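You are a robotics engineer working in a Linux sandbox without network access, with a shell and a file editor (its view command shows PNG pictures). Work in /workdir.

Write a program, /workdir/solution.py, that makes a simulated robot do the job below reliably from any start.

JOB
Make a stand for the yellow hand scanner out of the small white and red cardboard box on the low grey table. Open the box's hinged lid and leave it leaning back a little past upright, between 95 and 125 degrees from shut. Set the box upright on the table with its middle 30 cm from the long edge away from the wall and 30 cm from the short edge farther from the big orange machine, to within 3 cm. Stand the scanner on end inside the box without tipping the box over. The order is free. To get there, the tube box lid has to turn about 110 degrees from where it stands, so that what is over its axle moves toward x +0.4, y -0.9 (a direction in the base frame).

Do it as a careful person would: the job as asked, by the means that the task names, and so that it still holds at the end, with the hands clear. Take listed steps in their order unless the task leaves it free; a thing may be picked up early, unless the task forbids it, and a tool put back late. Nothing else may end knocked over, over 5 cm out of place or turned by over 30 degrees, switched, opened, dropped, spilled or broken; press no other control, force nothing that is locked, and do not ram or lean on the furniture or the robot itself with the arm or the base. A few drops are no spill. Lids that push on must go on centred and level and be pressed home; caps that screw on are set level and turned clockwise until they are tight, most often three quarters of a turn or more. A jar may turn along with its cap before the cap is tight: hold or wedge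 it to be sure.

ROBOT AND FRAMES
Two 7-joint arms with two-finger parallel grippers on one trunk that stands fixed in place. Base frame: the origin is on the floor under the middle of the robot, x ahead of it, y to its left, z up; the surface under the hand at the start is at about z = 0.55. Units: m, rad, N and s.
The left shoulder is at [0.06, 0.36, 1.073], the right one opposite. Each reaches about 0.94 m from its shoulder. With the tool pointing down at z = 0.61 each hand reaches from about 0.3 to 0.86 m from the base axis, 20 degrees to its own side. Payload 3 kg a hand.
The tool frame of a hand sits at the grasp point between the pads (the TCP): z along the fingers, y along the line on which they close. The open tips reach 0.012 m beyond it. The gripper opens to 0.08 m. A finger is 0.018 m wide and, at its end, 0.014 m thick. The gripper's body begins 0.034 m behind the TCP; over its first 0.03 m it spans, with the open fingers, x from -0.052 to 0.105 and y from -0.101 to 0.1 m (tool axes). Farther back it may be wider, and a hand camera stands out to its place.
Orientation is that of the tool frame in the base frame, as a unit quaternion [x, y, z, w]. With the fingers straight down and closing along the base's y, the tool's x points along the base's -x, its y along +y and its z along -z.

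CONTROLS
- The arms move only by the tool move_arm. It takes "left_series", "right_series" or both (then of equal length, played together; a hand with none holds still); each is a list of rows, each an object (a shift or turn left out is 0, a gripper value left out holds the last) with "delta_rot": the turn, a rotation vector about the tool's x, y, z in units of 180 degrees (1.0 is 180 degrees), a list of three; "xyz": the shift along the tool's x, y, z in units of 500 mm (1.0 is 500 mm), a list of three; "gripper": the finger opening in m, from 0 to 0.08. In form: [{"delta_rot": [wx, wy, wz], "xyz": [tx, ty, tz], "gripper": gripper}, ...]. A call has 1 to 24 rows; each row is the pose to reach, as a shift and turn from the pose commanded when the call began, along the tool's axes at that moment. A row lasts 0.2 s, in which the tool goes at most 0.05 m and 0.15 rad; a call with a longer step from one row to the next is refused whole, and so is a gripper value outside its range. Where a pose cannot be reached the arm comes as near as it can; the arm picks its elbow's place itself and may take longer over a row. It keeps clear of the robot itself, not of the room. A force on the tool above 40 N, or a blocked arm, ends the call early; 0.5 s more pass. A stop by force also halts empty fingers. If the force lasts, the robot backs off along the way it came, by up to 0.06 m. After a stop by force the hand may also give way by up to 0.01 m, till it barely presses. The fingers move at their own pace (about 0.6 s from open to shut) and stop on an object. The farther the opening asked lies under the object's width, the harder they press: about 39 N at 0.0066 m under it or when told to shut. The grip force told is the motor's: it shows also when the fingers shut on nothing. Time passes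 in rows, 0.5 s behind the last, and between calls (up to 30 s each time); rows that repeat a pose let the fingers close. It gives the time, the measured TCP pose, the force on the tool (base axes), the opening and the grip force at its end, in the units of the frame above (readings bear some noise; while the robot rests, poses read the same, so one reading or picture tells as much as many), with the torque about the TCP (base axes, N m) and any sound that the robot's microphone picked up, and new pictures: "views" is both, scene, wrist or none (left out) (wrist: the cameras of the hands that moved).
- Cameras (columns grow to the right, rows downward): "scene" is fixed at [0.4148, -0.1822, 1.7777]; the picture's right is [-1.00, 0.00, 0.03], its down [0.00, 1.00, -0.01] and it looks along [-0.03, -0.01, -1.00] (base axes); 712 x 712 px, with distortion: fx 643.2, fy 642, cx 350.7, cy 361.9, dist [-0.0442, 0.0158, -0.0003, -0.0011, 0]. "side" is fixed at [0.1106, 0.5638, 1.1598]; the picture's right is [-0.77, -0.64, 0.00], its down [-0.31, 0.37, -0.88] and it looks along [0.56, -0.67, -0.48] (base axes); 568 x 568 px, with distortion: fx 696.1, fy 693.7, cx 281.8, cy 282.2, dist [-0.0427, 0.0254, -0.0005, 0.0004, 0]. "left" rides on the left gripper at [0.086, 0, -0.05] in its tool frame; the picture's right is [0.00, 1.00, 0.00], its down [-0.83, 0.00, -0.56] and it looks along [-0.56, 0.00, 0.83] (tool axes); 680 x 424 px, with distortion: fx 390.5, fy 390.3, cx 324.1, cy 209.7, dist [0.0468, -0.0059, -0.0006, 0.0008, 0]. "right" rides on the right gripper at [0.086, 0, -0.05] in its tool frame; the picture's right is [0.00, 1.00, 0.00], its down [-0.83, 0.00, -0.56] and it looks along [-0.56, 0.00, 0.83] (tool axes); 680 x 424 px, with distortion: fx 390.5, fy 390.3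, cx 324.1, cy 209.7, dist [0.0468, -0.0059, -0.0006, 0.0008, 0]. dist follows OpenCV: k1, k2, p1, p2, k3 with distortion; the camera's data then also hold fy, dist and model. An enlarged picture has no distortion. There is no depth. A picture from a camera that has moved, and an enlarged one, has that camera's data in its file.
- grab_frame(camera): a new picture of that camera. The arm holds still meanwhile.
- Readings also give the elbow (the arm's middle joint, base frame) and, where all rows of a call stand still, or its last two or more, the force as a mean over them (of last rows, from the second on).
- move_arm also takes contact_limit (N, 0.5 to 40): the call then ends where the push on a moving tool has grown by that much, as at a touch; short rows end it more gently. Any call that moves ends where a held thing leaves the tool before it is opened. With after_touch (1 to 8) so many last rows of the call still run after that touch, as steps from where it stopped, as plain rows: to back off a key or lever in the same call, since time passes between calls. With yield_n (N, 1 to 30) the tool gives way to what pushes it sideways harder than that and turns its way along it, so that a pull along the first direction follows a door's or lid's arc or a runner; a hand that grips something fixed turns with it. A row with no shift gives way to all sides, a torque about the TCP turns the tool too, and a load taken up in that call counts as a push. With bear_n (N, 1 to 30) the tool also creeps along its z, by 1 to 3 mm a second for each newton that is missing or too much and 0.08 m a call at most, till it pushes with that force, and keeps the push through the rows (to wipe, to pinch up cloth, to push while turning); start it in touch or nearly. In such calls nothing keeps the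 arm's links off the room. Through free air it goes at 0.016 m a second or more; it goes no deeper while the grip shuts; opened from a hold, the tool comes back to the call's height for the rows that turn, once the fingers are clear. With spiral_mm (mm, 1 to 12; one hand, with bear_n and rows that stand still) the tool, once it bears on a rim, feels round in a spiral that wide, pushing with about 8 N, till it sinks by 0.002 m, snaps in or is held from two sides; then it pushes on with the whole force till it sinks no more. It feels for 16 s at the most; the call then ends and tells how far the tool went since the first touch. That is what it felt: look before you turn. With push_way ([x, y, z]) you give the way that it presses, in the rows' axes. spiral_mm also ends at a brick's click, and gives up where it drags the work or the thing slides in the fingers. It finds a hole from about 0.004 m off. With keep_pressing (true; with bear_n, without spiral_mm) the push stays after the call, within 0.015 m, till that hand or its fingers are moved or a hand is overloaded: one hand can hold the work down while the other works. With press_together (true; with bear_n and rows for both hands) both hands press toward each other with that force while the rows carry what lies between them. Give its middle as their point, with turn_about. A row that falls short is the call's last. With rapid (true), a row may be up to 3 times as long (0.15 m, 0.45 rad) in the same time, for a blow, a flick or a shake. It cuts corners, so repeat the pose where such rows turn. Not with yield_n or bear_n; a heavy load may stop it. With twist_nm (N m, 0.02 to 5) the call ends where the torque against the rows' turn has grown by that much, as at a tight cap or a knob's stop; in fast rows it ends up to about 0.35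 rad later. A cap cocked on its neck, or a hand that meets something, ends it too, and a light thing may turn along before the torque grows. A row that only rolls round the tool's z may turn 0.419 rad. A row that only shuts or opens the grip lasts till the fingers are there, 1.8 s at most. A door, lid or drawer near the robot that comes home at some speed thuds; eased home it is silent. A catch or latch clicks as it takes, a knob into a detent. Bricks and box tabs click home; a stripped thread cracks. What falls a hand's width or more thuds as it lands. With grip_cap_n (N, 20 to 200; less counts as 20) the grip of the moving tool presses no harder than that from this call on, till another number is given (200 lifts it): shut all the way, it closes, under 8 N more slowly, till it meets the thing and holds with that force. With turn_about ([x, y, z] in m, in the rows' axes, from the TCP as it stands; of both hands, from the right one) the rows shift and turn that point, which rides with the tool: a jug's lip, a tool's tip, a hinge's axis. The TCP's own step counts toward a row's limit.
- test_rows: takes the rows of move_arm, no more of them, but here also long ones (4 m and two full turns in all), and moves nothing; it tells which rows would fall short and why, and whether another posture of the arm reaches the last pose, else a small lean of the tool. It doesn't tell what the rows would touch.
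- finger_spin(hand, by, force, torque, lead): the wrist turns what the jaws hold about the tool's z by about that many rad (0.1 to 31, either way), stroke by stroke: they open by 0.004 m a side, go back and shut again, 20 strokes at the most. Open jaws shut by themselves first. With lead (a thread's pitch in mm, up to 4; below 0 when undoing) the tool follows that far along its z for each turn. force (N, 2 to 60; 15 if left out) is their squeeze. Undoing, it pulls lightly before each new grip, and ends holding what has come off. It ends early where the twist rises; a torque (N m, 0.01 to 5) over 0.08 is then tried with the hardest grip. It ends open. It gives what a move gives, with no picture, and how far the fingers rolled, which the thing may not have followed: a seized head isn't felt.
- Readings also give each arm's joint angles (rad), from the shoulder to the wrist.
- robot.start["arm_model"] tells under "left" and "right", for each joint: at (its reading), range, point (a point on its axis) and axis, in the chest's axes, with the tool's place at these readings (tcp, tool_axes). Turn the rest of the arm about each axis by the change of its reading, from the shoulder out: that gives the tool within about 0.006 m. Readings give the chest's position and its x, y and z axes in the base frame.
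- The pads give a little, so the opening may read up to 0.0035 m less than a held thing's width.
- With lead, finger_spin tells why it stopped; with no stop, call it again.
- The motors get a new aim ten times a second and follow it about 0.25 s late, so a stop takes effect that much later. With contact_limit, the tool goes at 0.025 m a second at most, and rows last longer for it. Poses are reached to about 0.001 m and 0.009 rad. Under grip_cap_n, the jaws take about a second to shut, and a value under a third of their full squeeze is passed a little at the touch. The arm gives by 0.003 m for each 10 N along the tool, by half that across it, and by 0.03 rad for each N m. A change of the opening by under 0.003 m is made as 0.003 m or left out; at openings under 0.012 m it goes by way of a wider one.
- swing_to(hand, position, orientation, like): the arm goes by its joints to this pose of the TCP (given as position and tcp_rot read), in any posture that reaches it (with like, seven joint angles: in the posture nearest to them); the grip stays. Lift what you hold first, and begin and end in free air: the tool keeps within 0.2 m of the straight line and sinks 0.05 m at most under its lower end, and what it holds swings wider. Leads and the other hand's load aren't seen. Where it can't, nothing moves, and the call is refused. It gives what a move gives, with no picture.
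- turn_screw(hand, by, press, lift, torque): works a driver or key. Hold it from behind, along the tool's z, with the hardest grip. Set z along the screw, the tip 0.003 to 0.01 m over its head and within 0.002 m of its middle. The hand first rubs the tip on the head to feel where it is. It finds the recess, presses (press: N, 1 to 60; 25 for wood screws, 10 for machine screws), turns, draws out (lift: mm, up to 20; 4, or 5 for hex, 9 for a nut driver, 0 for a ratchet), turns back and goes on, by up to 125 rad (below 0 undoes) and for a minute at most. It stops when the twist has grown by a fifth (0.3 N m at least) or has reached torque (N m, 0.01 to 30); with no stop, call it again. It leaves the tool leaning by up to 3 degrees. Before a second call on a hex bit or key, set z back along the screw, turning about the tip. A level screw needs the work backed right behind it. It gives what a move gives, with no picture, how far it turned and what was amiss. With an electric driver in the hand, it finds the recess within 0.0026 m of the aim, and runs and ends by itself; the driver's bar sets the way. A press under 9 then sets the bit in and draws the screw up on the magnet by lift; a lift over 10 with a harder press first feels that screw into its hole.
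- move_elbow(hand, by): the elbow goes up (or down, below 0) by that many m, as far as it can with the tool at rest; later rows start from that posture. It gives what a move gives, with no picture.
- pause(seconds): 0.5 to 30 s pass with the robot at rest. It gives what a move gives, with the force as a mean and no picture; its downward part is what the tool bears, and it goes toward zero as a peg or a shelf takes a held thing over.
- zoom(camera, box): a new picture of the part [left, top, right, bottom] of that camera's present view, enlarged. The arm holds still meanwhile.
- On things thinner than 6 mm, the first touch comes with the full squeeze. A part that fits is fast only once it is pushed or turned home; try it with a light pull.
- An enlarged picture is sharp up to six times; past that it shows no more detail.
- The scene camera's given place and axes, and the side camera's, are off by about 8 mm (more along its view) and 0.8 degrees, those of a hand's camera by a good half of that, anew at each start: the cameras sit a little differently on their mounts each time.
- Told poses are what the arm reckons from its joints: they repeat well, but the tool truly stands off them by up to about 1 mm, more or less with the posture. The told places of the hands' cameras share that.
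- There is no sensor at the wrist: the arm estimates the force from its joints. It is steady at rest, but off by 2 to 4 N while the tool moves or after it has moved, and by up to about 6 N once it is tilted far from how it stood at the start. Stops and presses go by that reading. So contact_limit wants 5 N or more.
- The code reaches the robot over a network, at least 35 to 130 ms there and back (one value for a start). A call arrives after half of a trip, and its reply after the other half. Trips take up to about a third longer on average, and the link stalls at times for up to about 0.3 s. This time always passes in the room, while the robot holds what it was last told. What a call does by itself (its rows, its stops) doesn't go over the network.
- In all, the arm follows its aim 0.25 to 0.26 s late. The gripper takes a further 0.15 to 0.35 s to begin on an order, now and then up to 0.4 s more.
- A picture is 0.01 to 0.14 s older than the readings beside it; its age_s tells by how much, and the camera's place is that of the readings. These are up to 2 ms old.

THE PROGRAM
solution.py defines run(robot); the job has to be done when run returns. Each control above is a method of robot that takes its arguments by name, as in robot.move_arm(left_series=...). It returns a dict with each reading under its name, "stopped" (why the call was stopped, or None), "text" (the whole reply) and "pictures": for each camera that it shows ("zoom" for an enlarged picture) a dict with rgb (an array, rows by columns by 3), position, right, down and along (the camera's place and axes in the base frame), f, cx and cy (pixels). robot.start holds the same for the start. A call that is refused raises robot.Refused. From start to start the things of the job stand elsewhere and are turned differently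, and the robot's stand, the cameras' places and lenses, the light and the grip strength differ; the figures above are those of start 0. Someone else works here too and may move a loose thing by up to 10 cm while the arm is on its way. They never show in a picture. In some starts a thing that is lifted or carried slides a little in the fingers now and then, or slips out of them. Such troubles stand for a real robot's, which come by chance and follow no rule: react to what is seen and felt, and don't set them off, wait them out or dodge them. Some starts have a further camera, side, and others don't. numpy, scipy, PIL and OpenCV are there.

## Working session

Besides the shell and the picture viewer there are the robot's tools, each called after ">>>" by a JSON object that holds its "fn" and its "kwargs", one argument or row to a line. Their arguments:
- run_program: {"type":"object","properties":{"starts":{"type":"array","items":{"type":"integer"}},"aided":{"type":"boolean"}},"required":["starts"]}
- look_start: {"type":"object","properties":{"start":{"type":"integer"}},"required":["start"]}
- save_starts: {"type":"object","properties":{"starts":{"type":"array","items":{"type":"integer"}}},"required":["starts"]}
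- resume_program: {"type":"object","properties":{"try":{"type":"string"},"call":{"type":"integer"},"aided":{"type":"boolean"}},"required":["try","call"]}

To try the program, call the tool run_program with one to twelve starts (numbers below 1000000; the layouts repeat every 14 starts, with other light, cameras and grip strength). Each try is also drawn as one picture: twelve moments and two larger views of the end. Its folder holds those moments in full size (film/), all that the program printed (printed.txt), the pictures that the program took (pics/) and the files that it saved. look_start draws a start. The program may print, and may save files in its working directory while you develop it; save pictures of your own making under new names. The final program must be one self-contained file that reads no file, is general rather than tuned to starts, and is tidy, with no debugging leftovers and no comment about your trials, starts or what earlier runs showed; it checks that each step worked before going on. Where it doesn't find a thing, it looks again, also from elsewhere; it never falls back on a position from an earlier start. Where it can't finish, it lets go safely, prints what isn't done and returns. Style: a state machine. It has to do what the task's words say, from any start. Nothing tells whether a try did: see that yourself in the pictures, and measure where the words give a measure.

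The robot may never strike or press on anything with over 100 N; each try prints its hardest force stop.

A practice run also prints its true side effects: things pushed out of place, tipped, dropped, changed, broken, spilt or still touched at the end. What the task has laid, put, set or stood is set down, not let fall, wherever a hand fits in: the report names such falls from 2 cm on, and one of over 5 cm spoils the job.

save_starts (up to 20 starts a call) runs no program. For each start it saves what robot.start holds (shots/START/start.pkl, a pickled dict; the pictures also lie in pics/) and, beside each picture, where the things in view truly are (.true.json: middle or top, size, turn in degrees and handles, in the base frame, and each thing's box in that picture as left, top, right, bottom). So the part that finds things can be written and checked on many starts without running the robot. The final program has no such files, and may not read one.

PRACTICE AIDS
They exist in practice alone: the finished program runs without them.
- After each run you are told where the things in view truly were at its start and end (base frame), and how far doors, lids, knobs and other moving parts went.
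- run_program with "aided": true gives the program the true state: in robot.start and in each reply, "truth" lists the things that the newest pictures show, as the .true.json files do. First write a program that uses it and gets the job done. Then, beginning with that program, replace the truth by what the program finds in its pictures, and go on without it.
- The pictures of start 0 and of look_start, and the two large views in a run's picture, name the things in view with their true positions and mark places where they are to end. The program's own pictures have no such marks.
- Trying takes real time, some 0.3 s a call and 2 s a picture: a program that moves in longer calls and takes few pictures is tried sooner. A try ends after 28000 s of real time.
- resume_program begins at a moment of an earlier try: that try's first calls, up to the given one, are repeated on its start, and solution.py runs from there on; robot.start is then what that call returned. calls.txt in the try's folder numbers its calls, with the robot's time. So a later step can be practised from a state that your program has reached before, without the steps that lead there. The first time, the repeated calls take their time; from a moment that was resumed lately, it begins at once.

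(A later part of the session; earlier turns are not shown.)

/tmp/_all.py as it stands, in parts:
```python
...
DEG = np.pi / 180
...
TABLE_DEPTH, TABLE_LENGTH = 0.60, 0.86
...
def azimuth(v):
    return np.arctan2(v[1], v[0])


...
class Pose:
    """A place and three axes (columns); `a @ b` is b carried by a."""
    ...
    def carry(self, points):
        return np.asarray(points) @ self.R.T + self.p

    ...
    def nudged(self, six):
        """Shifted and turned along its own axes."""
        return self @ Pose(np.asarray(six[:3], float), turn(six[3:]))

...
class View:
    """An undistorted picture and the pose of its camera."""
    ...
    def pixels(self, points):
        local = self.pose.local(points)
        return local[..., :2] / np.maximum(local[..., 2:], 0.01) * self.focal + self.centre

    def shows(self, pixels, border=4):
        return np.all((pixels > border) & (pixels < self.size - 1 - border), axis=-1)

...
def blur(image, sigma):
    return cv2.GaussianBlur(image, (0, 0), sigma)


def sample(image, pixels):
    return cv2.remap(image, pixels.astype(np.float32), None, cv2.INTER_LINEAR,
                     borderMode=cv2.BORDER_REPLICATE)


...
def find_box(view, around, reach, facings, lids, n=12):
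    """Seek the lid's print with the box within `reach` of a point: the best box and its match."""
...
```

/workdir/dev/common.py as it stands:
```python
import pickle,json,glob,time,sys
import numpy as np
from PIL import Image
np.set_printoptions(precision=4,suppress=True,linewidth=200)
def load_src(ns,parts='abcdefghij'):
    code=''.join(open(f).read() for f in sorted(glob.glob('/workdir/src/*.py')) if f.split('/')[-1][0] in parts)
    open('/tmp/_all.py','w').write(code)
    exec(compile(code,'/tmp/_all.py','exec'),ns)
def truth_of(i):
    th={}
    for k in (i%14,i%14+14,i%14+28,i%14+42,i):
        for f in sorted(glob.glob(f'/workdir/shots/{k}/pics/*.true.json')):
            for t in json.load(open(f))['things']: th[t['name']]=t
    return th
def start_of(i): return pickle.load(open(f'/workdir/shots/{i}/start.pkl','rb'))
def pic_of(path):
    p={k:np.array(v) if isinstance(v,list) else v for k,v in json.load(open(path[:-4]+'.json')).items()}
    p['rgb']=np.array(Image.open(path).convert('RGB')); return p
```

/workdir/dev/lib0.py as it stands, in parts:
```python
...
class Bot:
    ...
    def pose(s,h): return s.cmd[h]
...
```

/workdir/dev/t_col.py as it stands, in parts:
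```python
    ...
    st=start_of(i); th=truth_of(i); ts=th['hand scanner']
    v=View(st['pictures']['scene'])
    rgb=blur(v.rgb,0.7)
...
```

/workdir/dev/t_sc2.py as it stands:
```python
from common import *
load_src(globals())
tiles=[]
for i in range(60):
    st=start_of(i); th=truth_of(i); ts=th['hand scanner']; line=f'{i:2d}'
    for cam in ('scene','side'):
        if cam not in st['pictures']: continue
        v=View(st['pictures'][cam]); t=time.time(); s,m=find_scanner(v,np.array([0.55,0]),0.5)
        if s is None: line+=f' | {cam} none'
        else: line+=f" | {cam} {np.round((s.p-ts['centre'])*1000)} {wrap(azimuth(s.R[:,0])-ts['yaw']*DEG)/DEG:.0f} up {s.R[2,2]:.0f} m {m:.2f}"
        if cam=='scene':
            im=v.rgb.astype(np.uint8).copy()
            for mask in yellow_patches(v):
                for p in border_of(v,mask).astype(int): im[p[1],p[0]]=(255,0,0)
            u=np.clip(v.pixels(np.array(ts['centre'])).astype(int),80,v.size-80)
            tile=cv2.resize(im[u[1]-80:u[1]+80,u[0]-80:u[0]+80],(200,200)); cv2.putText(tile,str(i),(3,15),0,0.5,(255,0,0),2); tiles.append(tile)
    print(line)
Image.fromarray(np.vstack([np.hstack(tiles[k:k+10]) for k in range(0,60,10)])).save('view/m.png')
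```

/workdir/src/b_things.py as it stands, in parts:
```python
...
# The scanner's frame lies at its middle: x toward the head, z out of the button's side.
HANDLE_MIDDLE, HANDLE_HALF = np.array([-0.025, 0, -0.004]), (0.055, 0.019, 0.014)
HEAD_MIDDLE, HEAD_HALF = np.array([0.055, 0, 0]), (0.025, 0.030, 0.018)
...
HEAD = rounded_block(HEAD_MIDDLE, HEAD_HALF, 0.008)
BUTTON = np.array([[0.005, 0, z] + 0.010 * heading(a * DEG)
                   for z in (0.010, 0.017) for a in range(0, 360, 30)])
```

```bash
cd /workdir && echo $PYTHONPATH; timeout 560 python3 dev/t_sc2.py
```

```text
 0 | scene [-19. -17.   0.] -0 up 1 m 0.92 | side [ 1. -4.  0.] 0 up 1 m 0.96
 1 | scene [26.  2.  0.] 0 up -1 m 0.94 | side [-8. 12.  0.] 1 up -1 m 0.92
 2 | scene [9. 2. 0.] -1 up 1 m 0.95 | side [  9. -25.   0.] -1 up 1 m 0.97
 3 | scene [13. -5.  0.] 0 up 1 m 0.97 | side [13. -4.  0.] -5 up -1 m 0.75
 4 | scene [-11. -10.   0.] -1 up 1 m 0.94 | side [ 1. -8.  0.] -1 up 1 m 0.97
 5 | scene [ 8. -9.  0.] 1 up 1 m 0.93 | side [  1. -18.   0.] -1 up 1 m 0.93
 6 | scene [ -4. -15.   0.] 1 up 1 m 0.96 | side [ 5. -5.  0.] 0 up 1 m 0.99
 7 | scene [-16.  13.   0.] 1 up 1 m 0.94 | side [1. 6. 0.] 1 up 1 m 0.90
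 8 | scene [3. 7. 0.] 1 up 1 m 0.96 | side [ -1. -17.   0.] -1 up 1 m 0.99
 9 | scene [-4. -2.  0.] -0 up 1 m 0.92 | side none
10 | scene [-1.  5.  0.] 0 up 1 m 0.97 | side [ -2. -10.   0.] -0 up 1 m 0.98
11 | scene [-2. -7.  0.] 0 up -1 m 0.94 | side [ 6. -1.  0.] -1 up -1 m 0.80
12 | scene [10.  2.  0.] 1 up 1 m 0.97 | side [-6.  9. 12.] 4 up 0 m 0.83
13 | scene [4. 7. 0.] 0 up 1 m 0.92 | side [-10.  -6.   0.] -1 up 1 m 0.98
14 | scene [-5.  2.  0.] -1 up 1 m 0.90 | side [-7.  5.  0.] 1 up 1 m 0.94
15 | scene [-14.   5.   0.] 0 up 1 m 0.96 | side [-6. -1.  0.] -0 up 1 m 0.95
16 | scene [ 20. -11.   0.] -2 up -1 m 0.71 | side [-4.  6.  0.] -1 up 1 m 0.99
17 | scene [-4.  3.  0.] -3 up 1 m 0.94 | side [  2. -12.   0.] -3 up 1 m 0.84
18 | scene [8. 8. 0.] -2 up 1 m 0.96 | side [ 14. -18.   0.] -1 up 1 m 0.96
19 | scene [19. 14.  0.] -1 up 1 m 0.96 | side [-3. -1.  0.] -1 up 1 m 0.93
20 | scene [13. -8.  0.] 0 up 1 m 0.94 | side [-4. -1.  0.] 0 up 1 m 0.98
21 | scene [-9. 17.  0.] 1 up 1 m 0.84 | side [5. 3. 0.] 1 up 1 m 0.96
22 | scene [-13. -11.   0.] 3 up -1 m 0.69 | side [-10.  16.   0.] 1 up 1 m 0.95
23 | scene [-5. -5.  0.] -1 up 1 m 0.96 | side [-6.  2.  0.] 1 up 1 m 0.97
24 | scene [-5. 10.  0.] -1 up 1 m 0.94 | side [-5. -1.  0.] 0 up 1 m 0.99
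25 | scene [ 3. 16.  0.] 0 up 1 m 0.97 | side [  7. -19.   0.] -0 up -1 m 0.88
26 | scene [14. 11.  0.] -1 up 1 m 0.93 | side [-21.  37.  12.] 4 up 0 m 0.83
27 | scene [  8. -15.   0.] -0 up 1 m 0.96 | side [ 1. -1.  0.] 0 up 1 m 0.98
28 | scene [-14.   5.   0.] 1 up 1 m 0.97 | side [ -1. -10.   0.] 0 up 1 m 0.91
29 | scene [-12.  12.   0.] -0 up 1 m 0.97 | side [-0.  2.  0.] -0 up 1 m 0.92
30 | scene [1. 3. 0.] -2 up 1 m 0.90 | side [3. 6. 0.] -1 up 1 m 0.95
31 | scene [1. 2. 0.] -0 up 1 m 0.95 | side [ 3. 12.  0.] -4 up -1 m 0.86
32 | scene [-2.  1.  0.] 1 up 1 m 0.97 | side [ 9. -6.  0.] -1 up 1 m 0.98
33 | scene [17. 25. 62.] -92 up 0 m 0.72 | side [ 3. -5.  0.] 0 up 1 m 0.89
34 | scene [ -3. -24.   0.] 1 up 1 m 0.95 | side [-0. -6.  0.] -0 up 1 m 0.97
35 | scene [-2. -2.  0.] 0 up 1 m 0.98 | side [ 2. -2.  0.] 0 up 1 m 0.93
36 | scene [ 6. -8.  0.] 1 up 1 m 0.95 | side [  5. -10.   0.] -0 up 1 m 0.98
37 | scene [  9. -13.   0.] 2 up 1 m 0.93 | side [ -3. -11.   0.] 2 up 1 m 0.98
38 | scene [ 9. 16.  0.] -0 up 1 m 0.92 | side [-3. -8.  0.] 1 up 1 m 0.97
39 | scene [-4. 15.  0.] 1 up 1 m 0.96 | side [ 3. -5.  0.] 2 up -1 m 0.87
40 | scene [-14.   1.   0.] 2 up 1 m 0.98 | side [-12.  42.  12.] 1 up 0 m 0.79
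41 | scene [-13.  -2.   0.] -0 up 1 m 0.90 | side [ 2. -7.  0.] -0 up 1 m 0.99
42 | scene [-0. 23.  0.] -0 up 1 m 0.96 | side [  8. -12.   0.] 0 up 1 m 0.93
43 | scene [-3. 14.  0.] 1 up 1 m 0.96 | side [-6. 23.  0.] 1 up 1 m 0.94
44 | scene [ 5. 17.  0.] -2 up 1 m 0.95 | side [ -0. -21.   0.] -3 up 1 m 0.98
45 | scene [ -4. -11.   0.] -0 up 1 m 0.97 | side [ 0. -2.  0.] -3 up -1 m 0.85
46 | scene [ -3. -10.   0.] 1 up 1 m 0.95 | side [-6.  8.  0.] -1 up 1 m 0.96
47 | scene [-27. -42.   0.] -178 up -1 m 0.90 | side [-3. -1.  0.] 1 up 1 m 0.93
48 | scene [-26.   1.   0.] 2 up 1 m 0.93 | side [1. 3. 0.] 0 up 1 m 1.00
49 | scene [20. -8.  0.] 0 up 1 m 0.98 | side [-4.  6.  0.] 0 up 1 m 0.92
50 | scene [ 40. -24.  12.] 171 up 0 m 0.69 | side [-3. -0.  0.] -0 up 1 m 0.96
51 | scene [  3. -12.   0.] 0 up 1 m 0.94 | side [2. 5. 0.] -1 up 1 m 0.97
52 | scene [-1. -9.  0.] -0 up 1 m 0.98 | side [ 1. -0.  0.] -1 up 1 m 0.98
53 | scene [-1. -3.  0.] 1 up 1 m 0.94 | side [-2. 16.  0.] -0 up 1 m 0.98
54 | scene [ 7. -2.  0.] -1 up 1 m 0.97 | side [-8. 10.  0.] -2 up 1 m 0.86
55 | scene [-15.  -3.   0.] 1 up 1 m 0.93 | side [-0.  3.  0.] -0 up 1 m 0.98
56 | scene [ 5. -2.  0.] -1 up 1 m 1.00 | side [-5. -2.  0.] -1 up 1 m 0.95
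57 | scene [-7. -4.  0.] -0 up 1 m 0.95 | side [-6. 17.  0.] 0 up -1 m 0.91
58 | scene [2. 7. 0.] -1 up 1 m 0.93 | side [1. 2. 0.] -3 up 1 m 0.96
59 | scene [9. 6. 0.] 3 up 1 m 0.88 | side [ 2. -3.  0.] -2 up 1 m 0.84
```

View /workdir/view/m.png

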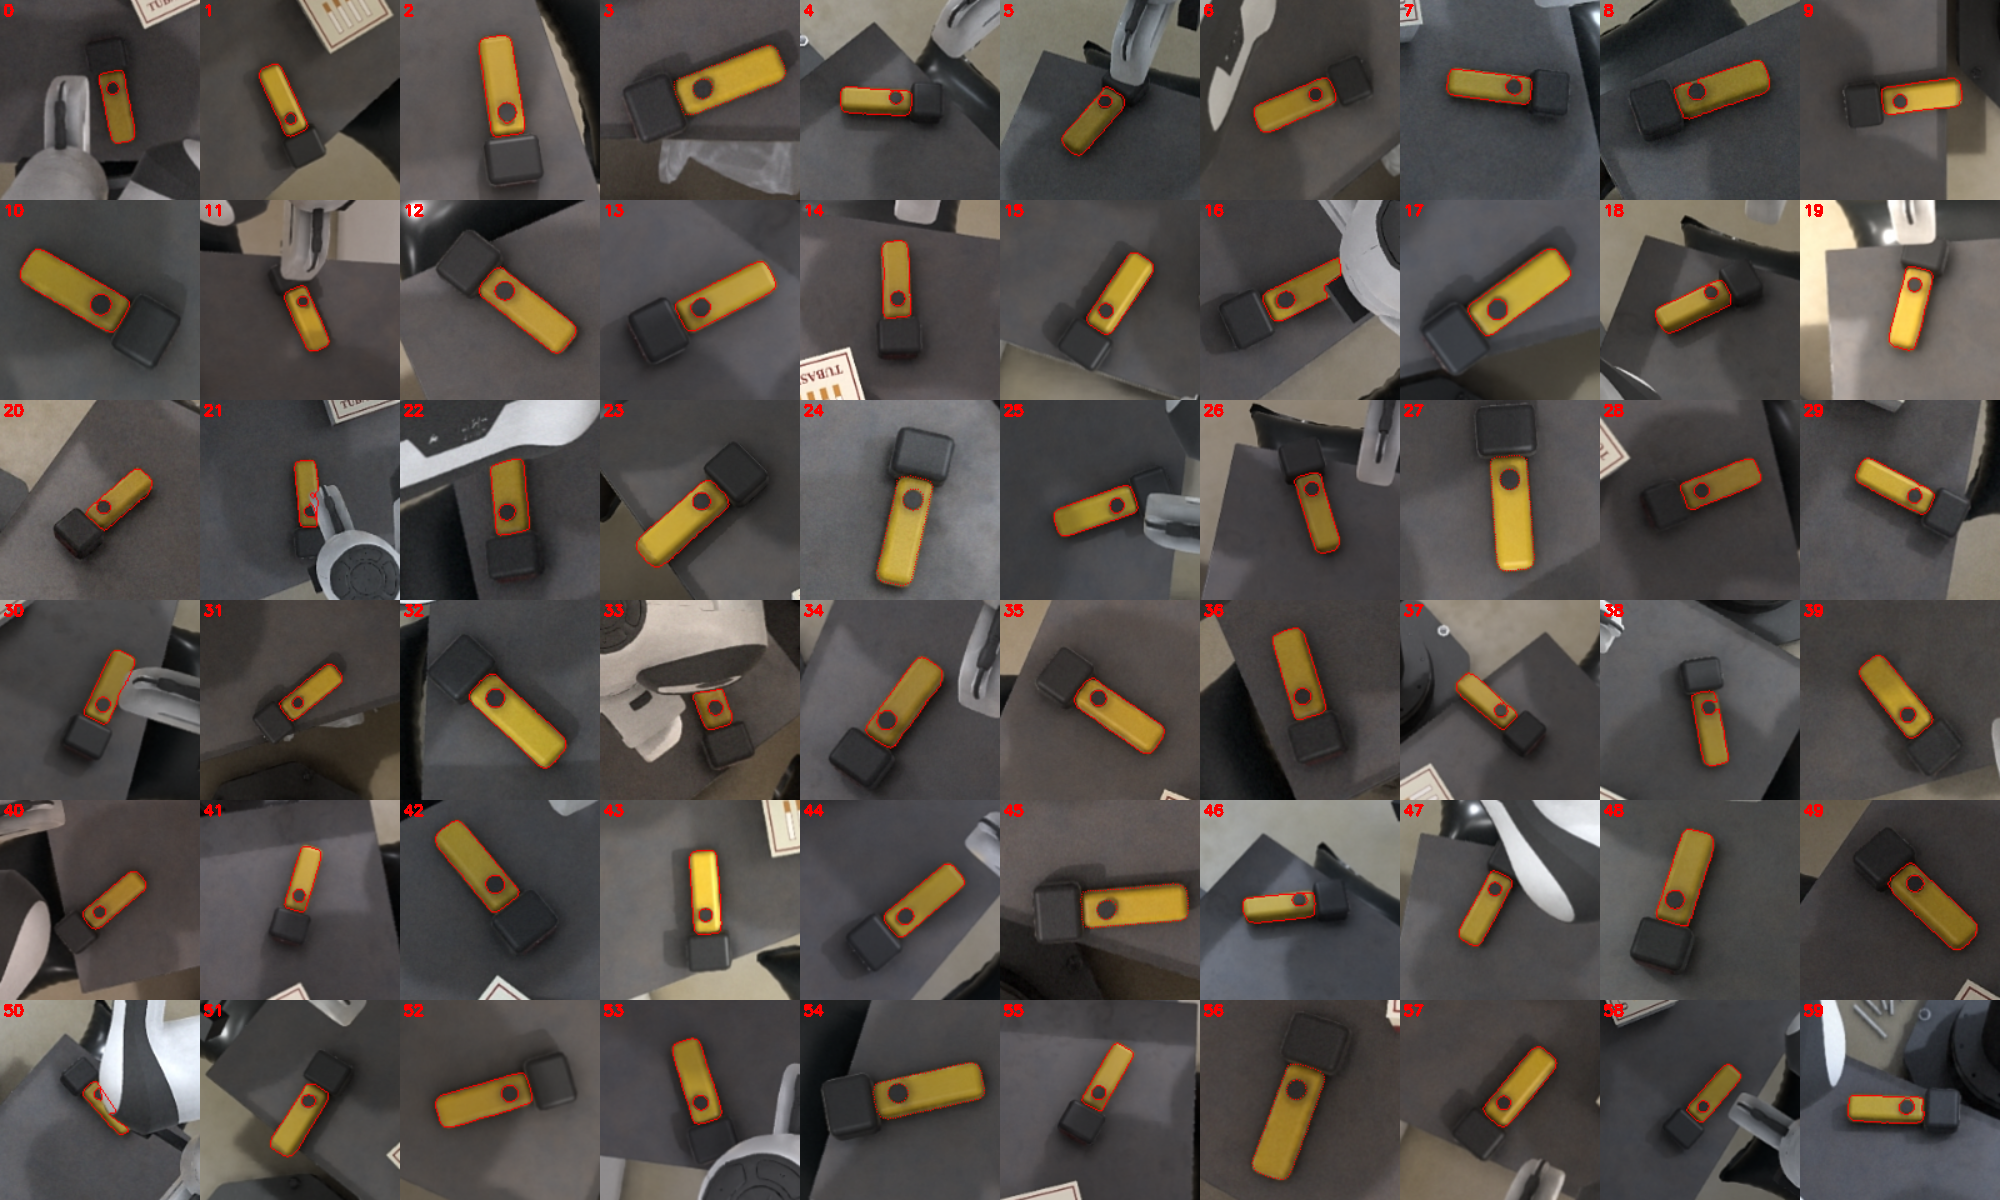

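```bash
cd /workdir && timeout 560 python3 dev/t_sc.py
```

```text
sc [0.4458 0.0113 0.568 ] -141.37136053339555 [0. 0. 1.] 0.9781838486751229 0.27846622467041016
sc [0.4452 0.0109 0.568 ] -139.63674054953043 [0. 0. 1.] 0.9900383135056929 0.35467982292175293
sc [0.447  0.0129 0.568 ] -141.40676949285802 [0. 0. 1.] 0.983433381222352 0.2935445308685303
sc [0.4451 0.011  0.568 ] -140.78435016393001 [0. 0. 1.] 0.983080434239942 0.3008720874786377
table [0.4443 0.0127 0.568 ] -140.9477079291269 [0. 0. 1.] 0.9663554612290681 0.2572500705718994
pre [0.447  0.0115 0.568 ] -140.235692560668 [0. 0. 1.] 0.927011812824606 0.30158519744873047
at [0.4452 0.011  0.568 ] -141.27490870856766 [0. 0. 1.] 0.9214426805936191 0.25061750411987305
[ 1.9043  1.0251  0.1599 -0.0746  0.7907 -1.2296  1.6222  0.0608 -1.1328 -0.2674 -0.365 ]
```

View /workdir/view/m.png

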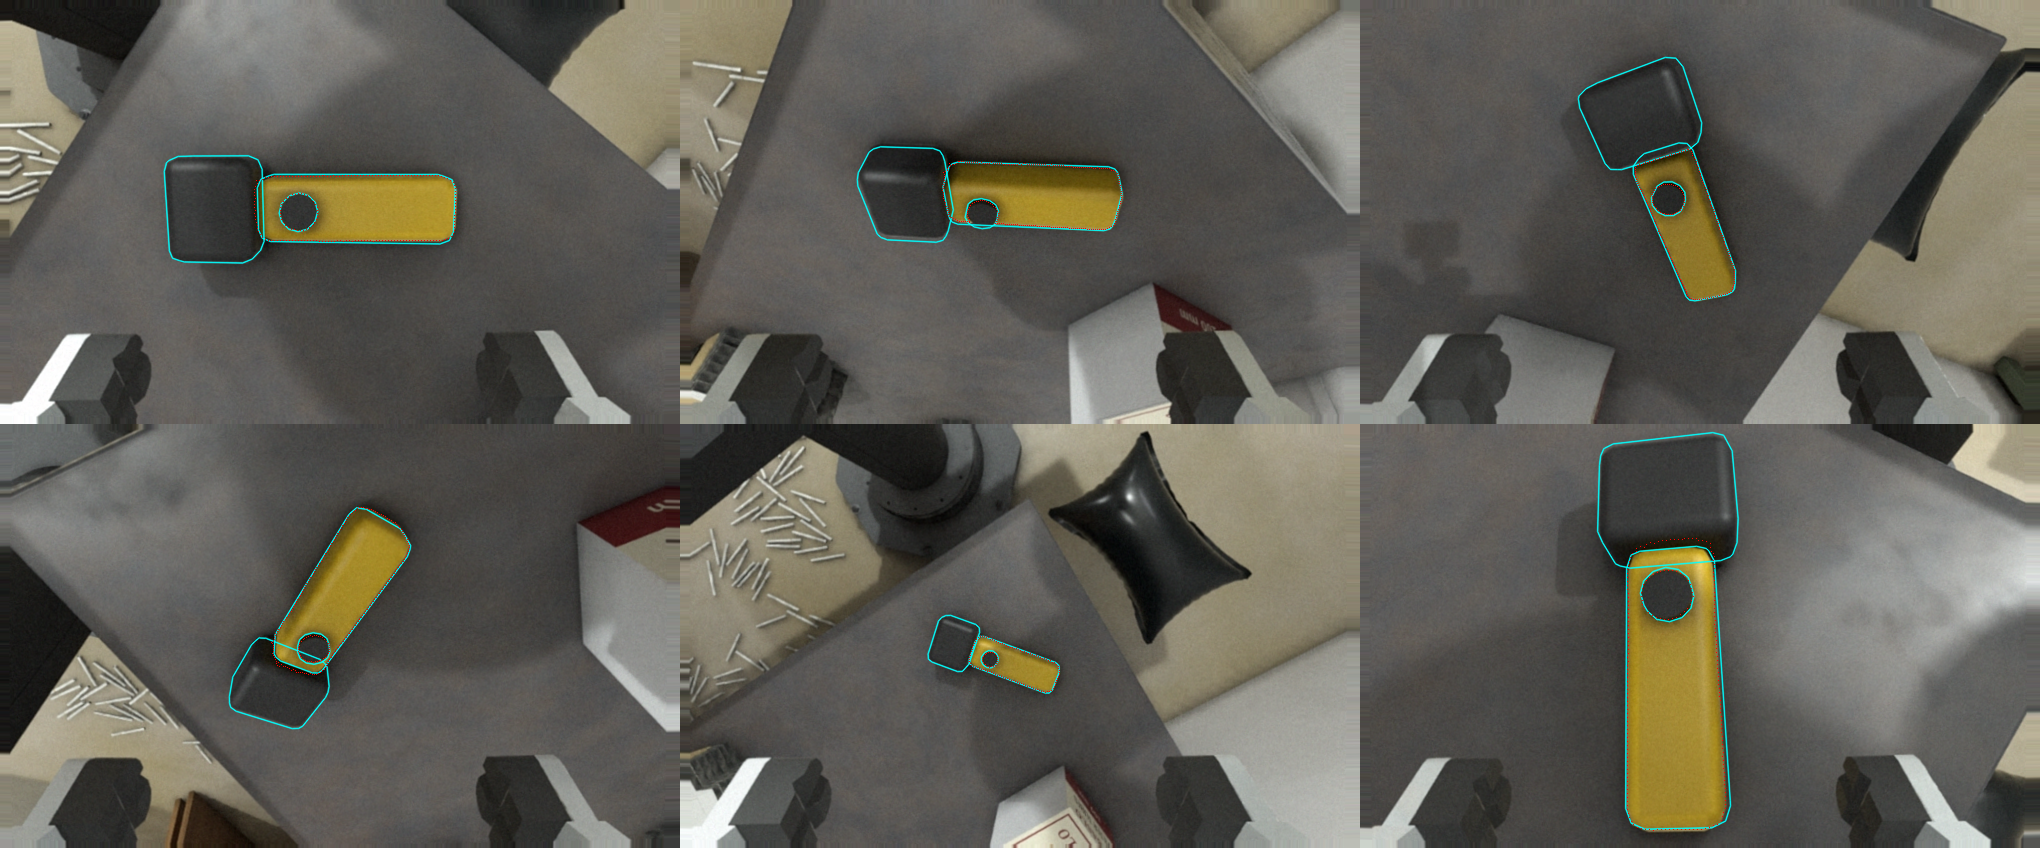

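```bash
cd /workdir && python3 - <<'E'
import re
s=open('src/b_things.py').read()
s=s.replace("np.array([-0.025, 0, -0.004]), (0.055, 0.019, 0.014)","np.array([-0.025, 0, -0.003]), (0.055, 0.018, 0.015)")
s=s.replace("[[0.005, 0, z] + 0.010","[[0.004, 0, z] + 0.010").replace("for z in (0.010, 0.017)","for z in (0.012, 0.017)")
open('src/b_things.py','w').write(s)
E
cat > dev/t_rect.py <<'E'
from common import *
load_src(globals())
tiles=[]
xs,ys=np.meshgrid(np.arange(1.15,0.05,-0.004),np.arange(0.5,-0.9,-0.004),indexing='ij')
P=np.dstack([xs,ys,np.full_like(xs,0.55)])
for i in range(int(sys.argv[1]),int(sys.argv[1])+24):
    st=start_of(i); v=View(st['pictures']['scene']); px=v.pixels(P)
    im=(sample(v.rgb,px)*v.shows(px)[...,None]).astype(np.uint8).copy(); cv2.putText(im,f"{i} {np.round(v.pose.p,1)}",(3,15),0,0.5,(255,0,0),2); tiles.append(im)
Image.fromarray(np.vstack([np.hstack(tiles[k:k+6]) for k in range(0,24,6)])).save('view/m.png')
E
python3 dev/t_rect.py 0
```

```text
(no output)
```

View /workdir/view/m.png

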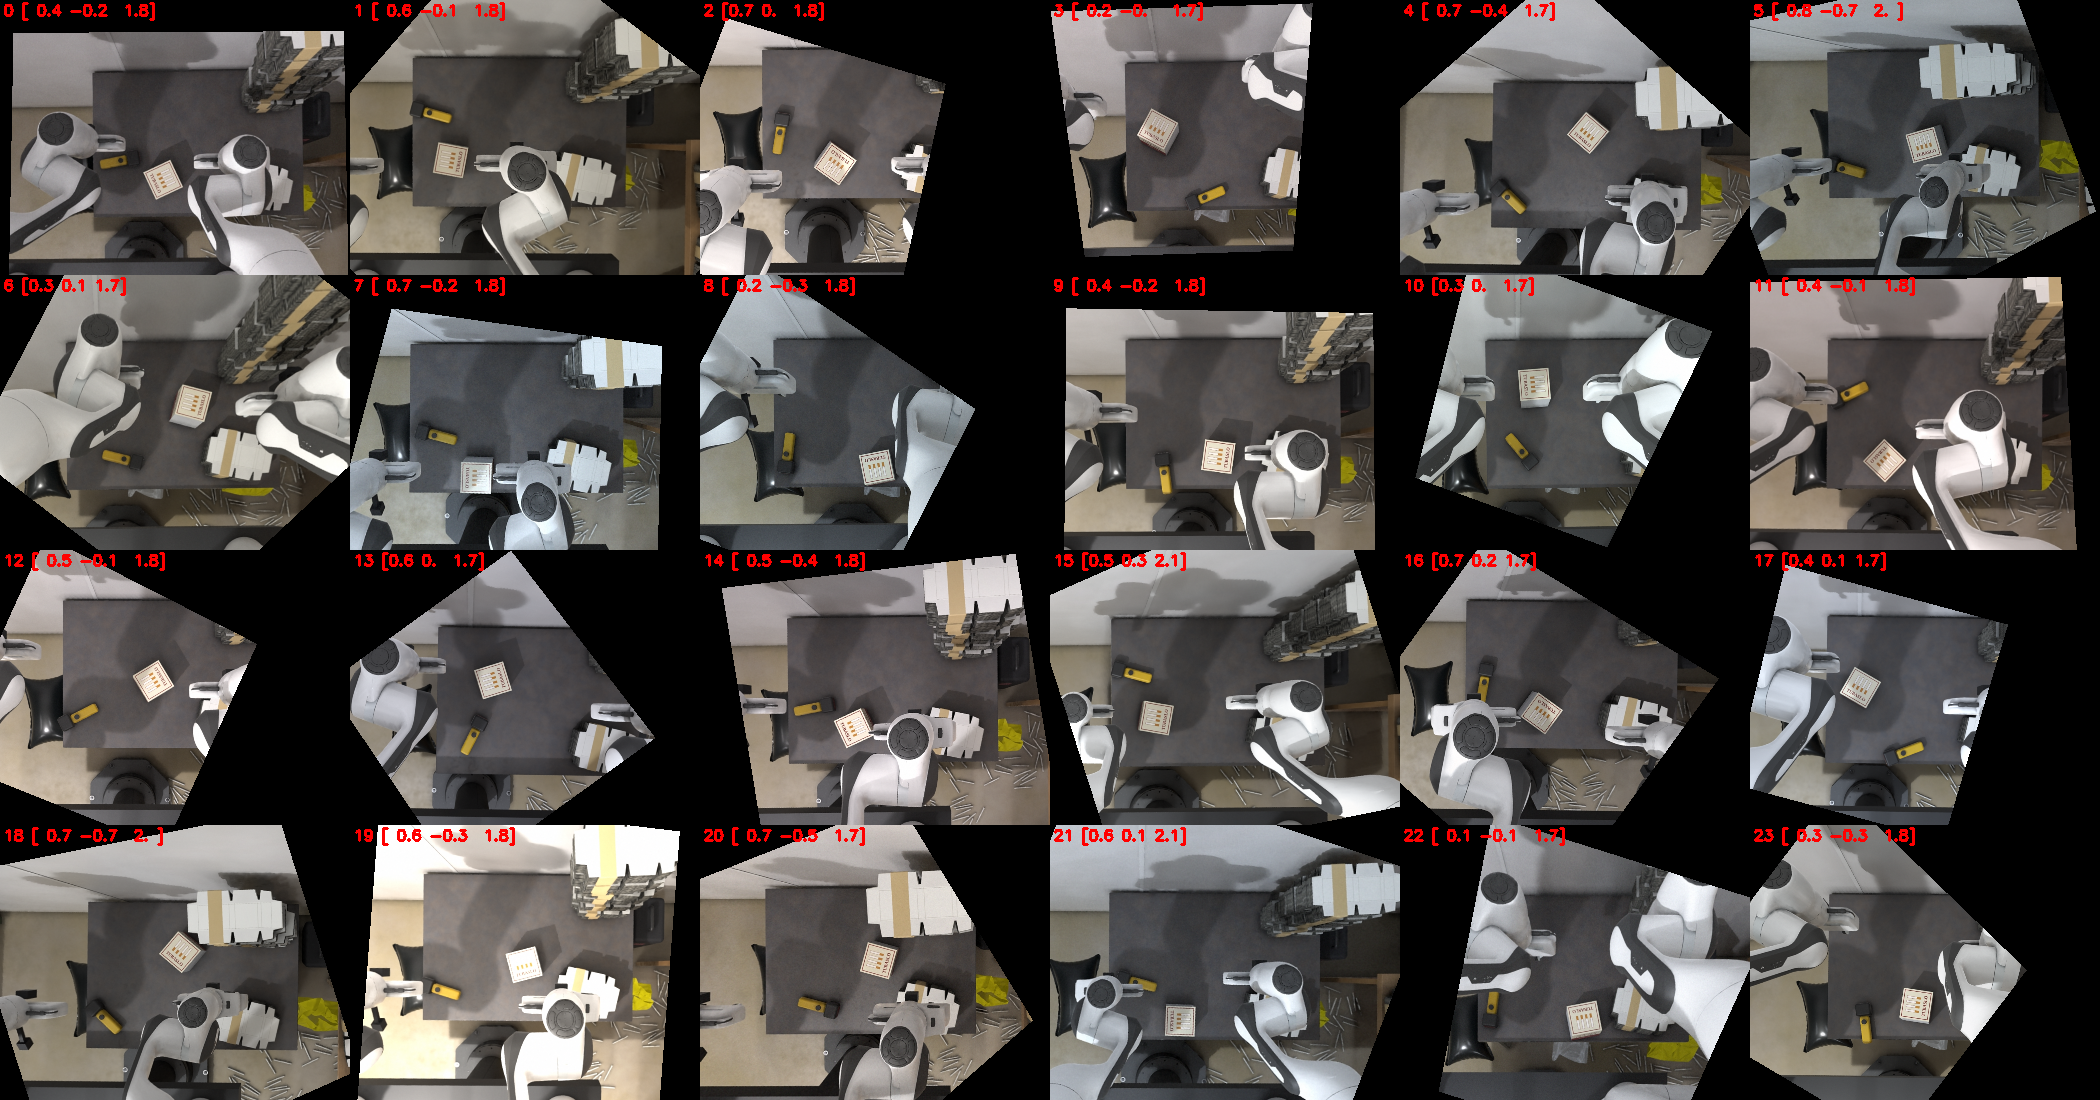

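```bash
cd /workdir && cat > src/e_vision3.py <<'E'
def tones(rgb):
    """Lightness and two hues, scaled so that a step of 1 sets another surface off from the table."""
    red, green, blue = np.moveaxis(np.log(rgb + 12), 2, 0)
    return np.dstack([green / 0.5, (red - green) / 0.12, (green - blue) / 0.10])


def edge_scores(plan, shown, grey, span):
    """For each cell of a plan: is it the end of a table edge that runs `span` cells along its row?

    The first array is for a table on the side of the later rows, the second for the other side.
    """
    step = np.linalg.norm(np.roll(plan, 1, 0) - np.roll(plan, -1, 0), axis=2)
    step = np.tanh(step) * np.roll(shown, 3, 0) * np.roll(shown, -3, 0)
    is_table = np.exp(-0.5 * np.sum((plan - grey) ** 2, axis=2))
    sums = [np.cumsum(step * np.roll(is_table, side, 0), axis=1) for side in (-3, 3)]
    return [s[:, span:] - s[:, :-span] for s in sums]


def find_table(view, guess, reach, yaws, cell):
    """The table's frame and how much of its near and left edges is seen, in m.

    The frame lies at the corner between the long edge away from the wall and the short edge
    away from the machine, with x toward the wall and y to the left.
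    """
    margin, deep, long = (round(v / cell) for v in (reach + 0.02, TABLE_DEPTH, TABLE_LENGTH))
    rows, columns = np.mgrid[-margin:deep + margin, -margin:long + margin]
    grid = np.dstack([rows, -columns, 0 * rows]) * cell
    image = blur(view.rgb, 1.0)
    best = (-1.0, guess, 0.0)
    for yaw in yaws:
        frame = guess.nudged([0, 0, 0, 0, 0, yaw])
        pixels = view.pixels(frame.carry(grid))
        plan, shown = tones(sample(image, pixels)), view.shows(pixels)
        inner = shown & (np.abs(rows / deep - 0.5) < 0.4) & (np.abs(columns / long - 0.35) < 0.25)
        if not inner.any():
            continue
        grey = np.median(plan[inner], axis=0)
        near, far = edge_scores(plan, shown, grey, long)
        left, right = edge_scores(plan.swapaxes(0, 1), shown.T, grey, deep)
        loose = np.ones((round(0.012 / cell) + 1, 1), np.uint8)
        near, far = near[:-deep], cv2.dilate(far[deep:], loose)
        left, right = left[:-long].T, cv2.dilate(right[long:], loose).T
        score = near + left + far + right
        at = np.unravel_index(score.argmax(), score.shape)
        if score[at] > best[0]:
            best = score[at], Pose(frame.carry(grid[at]), frame.R), cell * min(near[at], left[at])
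    return best[1:]


E
cat > dev/t_tab.py <<'E'
from common import *
load_src(globals())
g=Pose(np.array([0.3,0.2,.55]),np.eye(3))
E=[]
for i in range(60):
    st=start_of(i); th=truth_of(i); c=[t for n,t in th.items() if 'table' in n][0]; c=c.get('top',c.get('centre'))
    v=View(st['pictures']['scene']); t=time.time(); T,m=find_table(v,g,0.2,np.arange(-12,13,1.5)*DEG,0.004)
    tb=th['tube box']; b,mm=find_box(v,np.array(tb['centre']),0.03,[(tb['yaw']-90)*DEG],[0])
    e=T.carry([.3,-.3,0])[:2]-[c[0],c[1]+.13]; eb=np.array([b.x,b.y])-tb['centre'][:2]
    print(i,np.round(e*1000),np.round((e-eb)*1000),round(azimuth(T.R[:,0])/DEG,1),round(m,2),round(time.time()-t,1))
D=pickle.load(open('runs/005_start10/data4.pkl','rb')); mount=np.load('dev/mount10.npy')
for d in D:
    if d[0] in('sc','table'):
        v=View(d[1],mount); T,m=find_table(v,Pose(np.array([0.32,0.13,.55]),np.eye(3)),0.04,np.arange(-3,3.1,0.5)*DEG,0.002)
        print(d[0],T.p,T.carry([.3,-.3,0]),azimuth(T.R[:,0])/DEG,m)
E
timeout 570 python3 dev/t_tab.py
```

```text
0 [-16. -10.] [-1.  4.] 0.0 0.09 0.7
1 [24.  2.] [-0.  1.] 0.0 0.36 0.6
2 [10.  2.] [1. 3.] 0.0 0.44 0.7
3 [12.  0.] [3. 1.] 1.5 0.45 0.6
4 [-12. -16.] [ 5. -7.] -1.5 0.35 0.6
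5 [10. -4.] [1. 4.] 0.0 0.24 0.7
6 [ -4. -14.] [-2. -1.] 0.0 0.14 0.6
7 [-20.  14.] [-2.  3.] 0.0 0.4 0.5
8 [4. 8.] [0. 2.] 0.0 0.34 0.6
9 [-4.  0.] [-2.  4.] 0.0 0.37 0.6
10 [0. 6.] [-1. -1.] 0.0 0.38 0.5
11 [-4. -8.] [-2. -2.] 0.0 0.39 0.6
12 [10.  2.] [2. 1.] 0.0 0.45 0.6
13 [5. 3.] [4. 0.] -1.5 0.42 0.7
14 [0. 6.] [2. 5.] 0.0 0.26 0.6
15 [-12.   6.] [1. 2.] 0.0 0.36 0.7
16 [11. -8.] [ 5. -1.] -1.5 0.31 0.6
17 [-4. -4.] [-0. -2.] -1.5 0.29 0.6
18 [6. 6.] [3. 2.] 0.0 0.34 0.6
19 [19. 14.] [4. 2.] -1.5 0.27 0.6
20 [ 16. -10.] [ 4. -5.] 0.0 0.48 0.6
21 [-8. 18.] [0. 1.] 0.0 0.25 0.6
22 [-16.  -8.] [-3. -2.] 0.0 0.2 0.6
23 [ -8. -12.] [-0. -9.] 0.0 0.35 0.6
24 [-4. 10.] [-2.  3.] 0.0 0.38 0.7
25 [ 0. 16.] [-1.  3.] 0.0 0.31 0.6
26 [14. 10.] [3. 2.] 0.0 0.33 0.6
27 [  6. -14.] [-3.  2.] 0.0 0.32 0.6
28 [-11.   5.] [0. 6.] 1.5 0.38 0.6
29 [-8. 10.] [2. 1.] 0.0 0.41 0.7
30 [6. 2.] [ 2. -2.] 0.0 0.44 0.6
31 [0. 4.] [-1.  1.] 0.0 0.42 0.6
32 [-1.  4.] [-6. -2.] 1.5 0.25 0.5
33 [-6. 16.] [-1. -1.] 0.0 0.4 0.5
34 [ -1. -22.] [-3. -5.] 1.5 0.29 0.5
35 [-4. -2.] [-1.  1.] 0.0 0.5 0.6
36 [ 0. -8.] [-3.  0.] 0.0 0.28 0.6
37 [ 12. -16.] [ 3. -2.] 0.0 0.35 0.6
38 [12. 18.] [1. 3.] 0.0 0.48 0.6
39 [-0. 12.] [-1.  0.] 1.5 0.31 0.6
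40 [-11.   3.] [-4. -1.] 1.5 0.39 0.6
41 [-14.  -2.] [-4.  0.] 0.0 0.46 0.6
42 [-4. 26.] [-4.  8.] 0.0 0.44 0.5
43 [-2. 14.] [1. 5.] 1.5 0.38 0.5
44 [ 2. 18.] [-1.  3.] 0.0 0.4 0.5
45 [ -4. -12.] [ 0. -3.] 0.0 0.48 0.6
46 [  2. -10.] [2. 0.] 0.0 0.4 0.6
47 [-10.  20.] [ 0. 10.] 0.0 0.08 0.6
48 [-25.   1.] [-5. -3.] 1.5 0.39 0.6
49 [ 20. -10.] [0. 0.] 0.0 0.44 0.5
50 [-8.  4.] [-2.  2.] 0.0 0.19 0.6
51 [  4. -12.] [ 1. -1.] 0.0 0.39 0.6
52 [ -4. -10.] [-3.  1.] 0.0 0.36 0.6
53 [ 0. -4.] [-1. -2.] 0.0 0.23 0.6
54 [-1. -7.] [-1. -3.] -1.5 0.3 0.6
55 [-18.  -2.] [-6.  2.] 0.0 0.36 0.6
56 [-1. -2.] [-2. -0.] -1.5 0.32 0.7
57 [-8. -2.] [-1.  4.] 0.0 0.33 0.6
58 [ 2. 10.] [-1.  4.] 0.0 0.31 0.6
59 [12.  4.] [ 6. -2.] 0.0 0.36 0.6
sc [0.2999 0.1458 0.55  ] [ 0.6025 -0.1515  0.55  ] 0.5 0.13121656
sc [0.3  0.15 0.55] [ 0.6  -0.15  0.55] 0.0 0.13797367
sc [0.302 0.148 0.55 ] [ 0.602 -0.152  0.55 ] 0.0 0.029594809
sc [0.302 0.146 0.55 ] [ 0.602 -0.154  0.55 ] 0.0 0.040500097
table [0.3  0.15 0.55] [ 0.6  -0.15  0.55] 0.0 0.28301767
```

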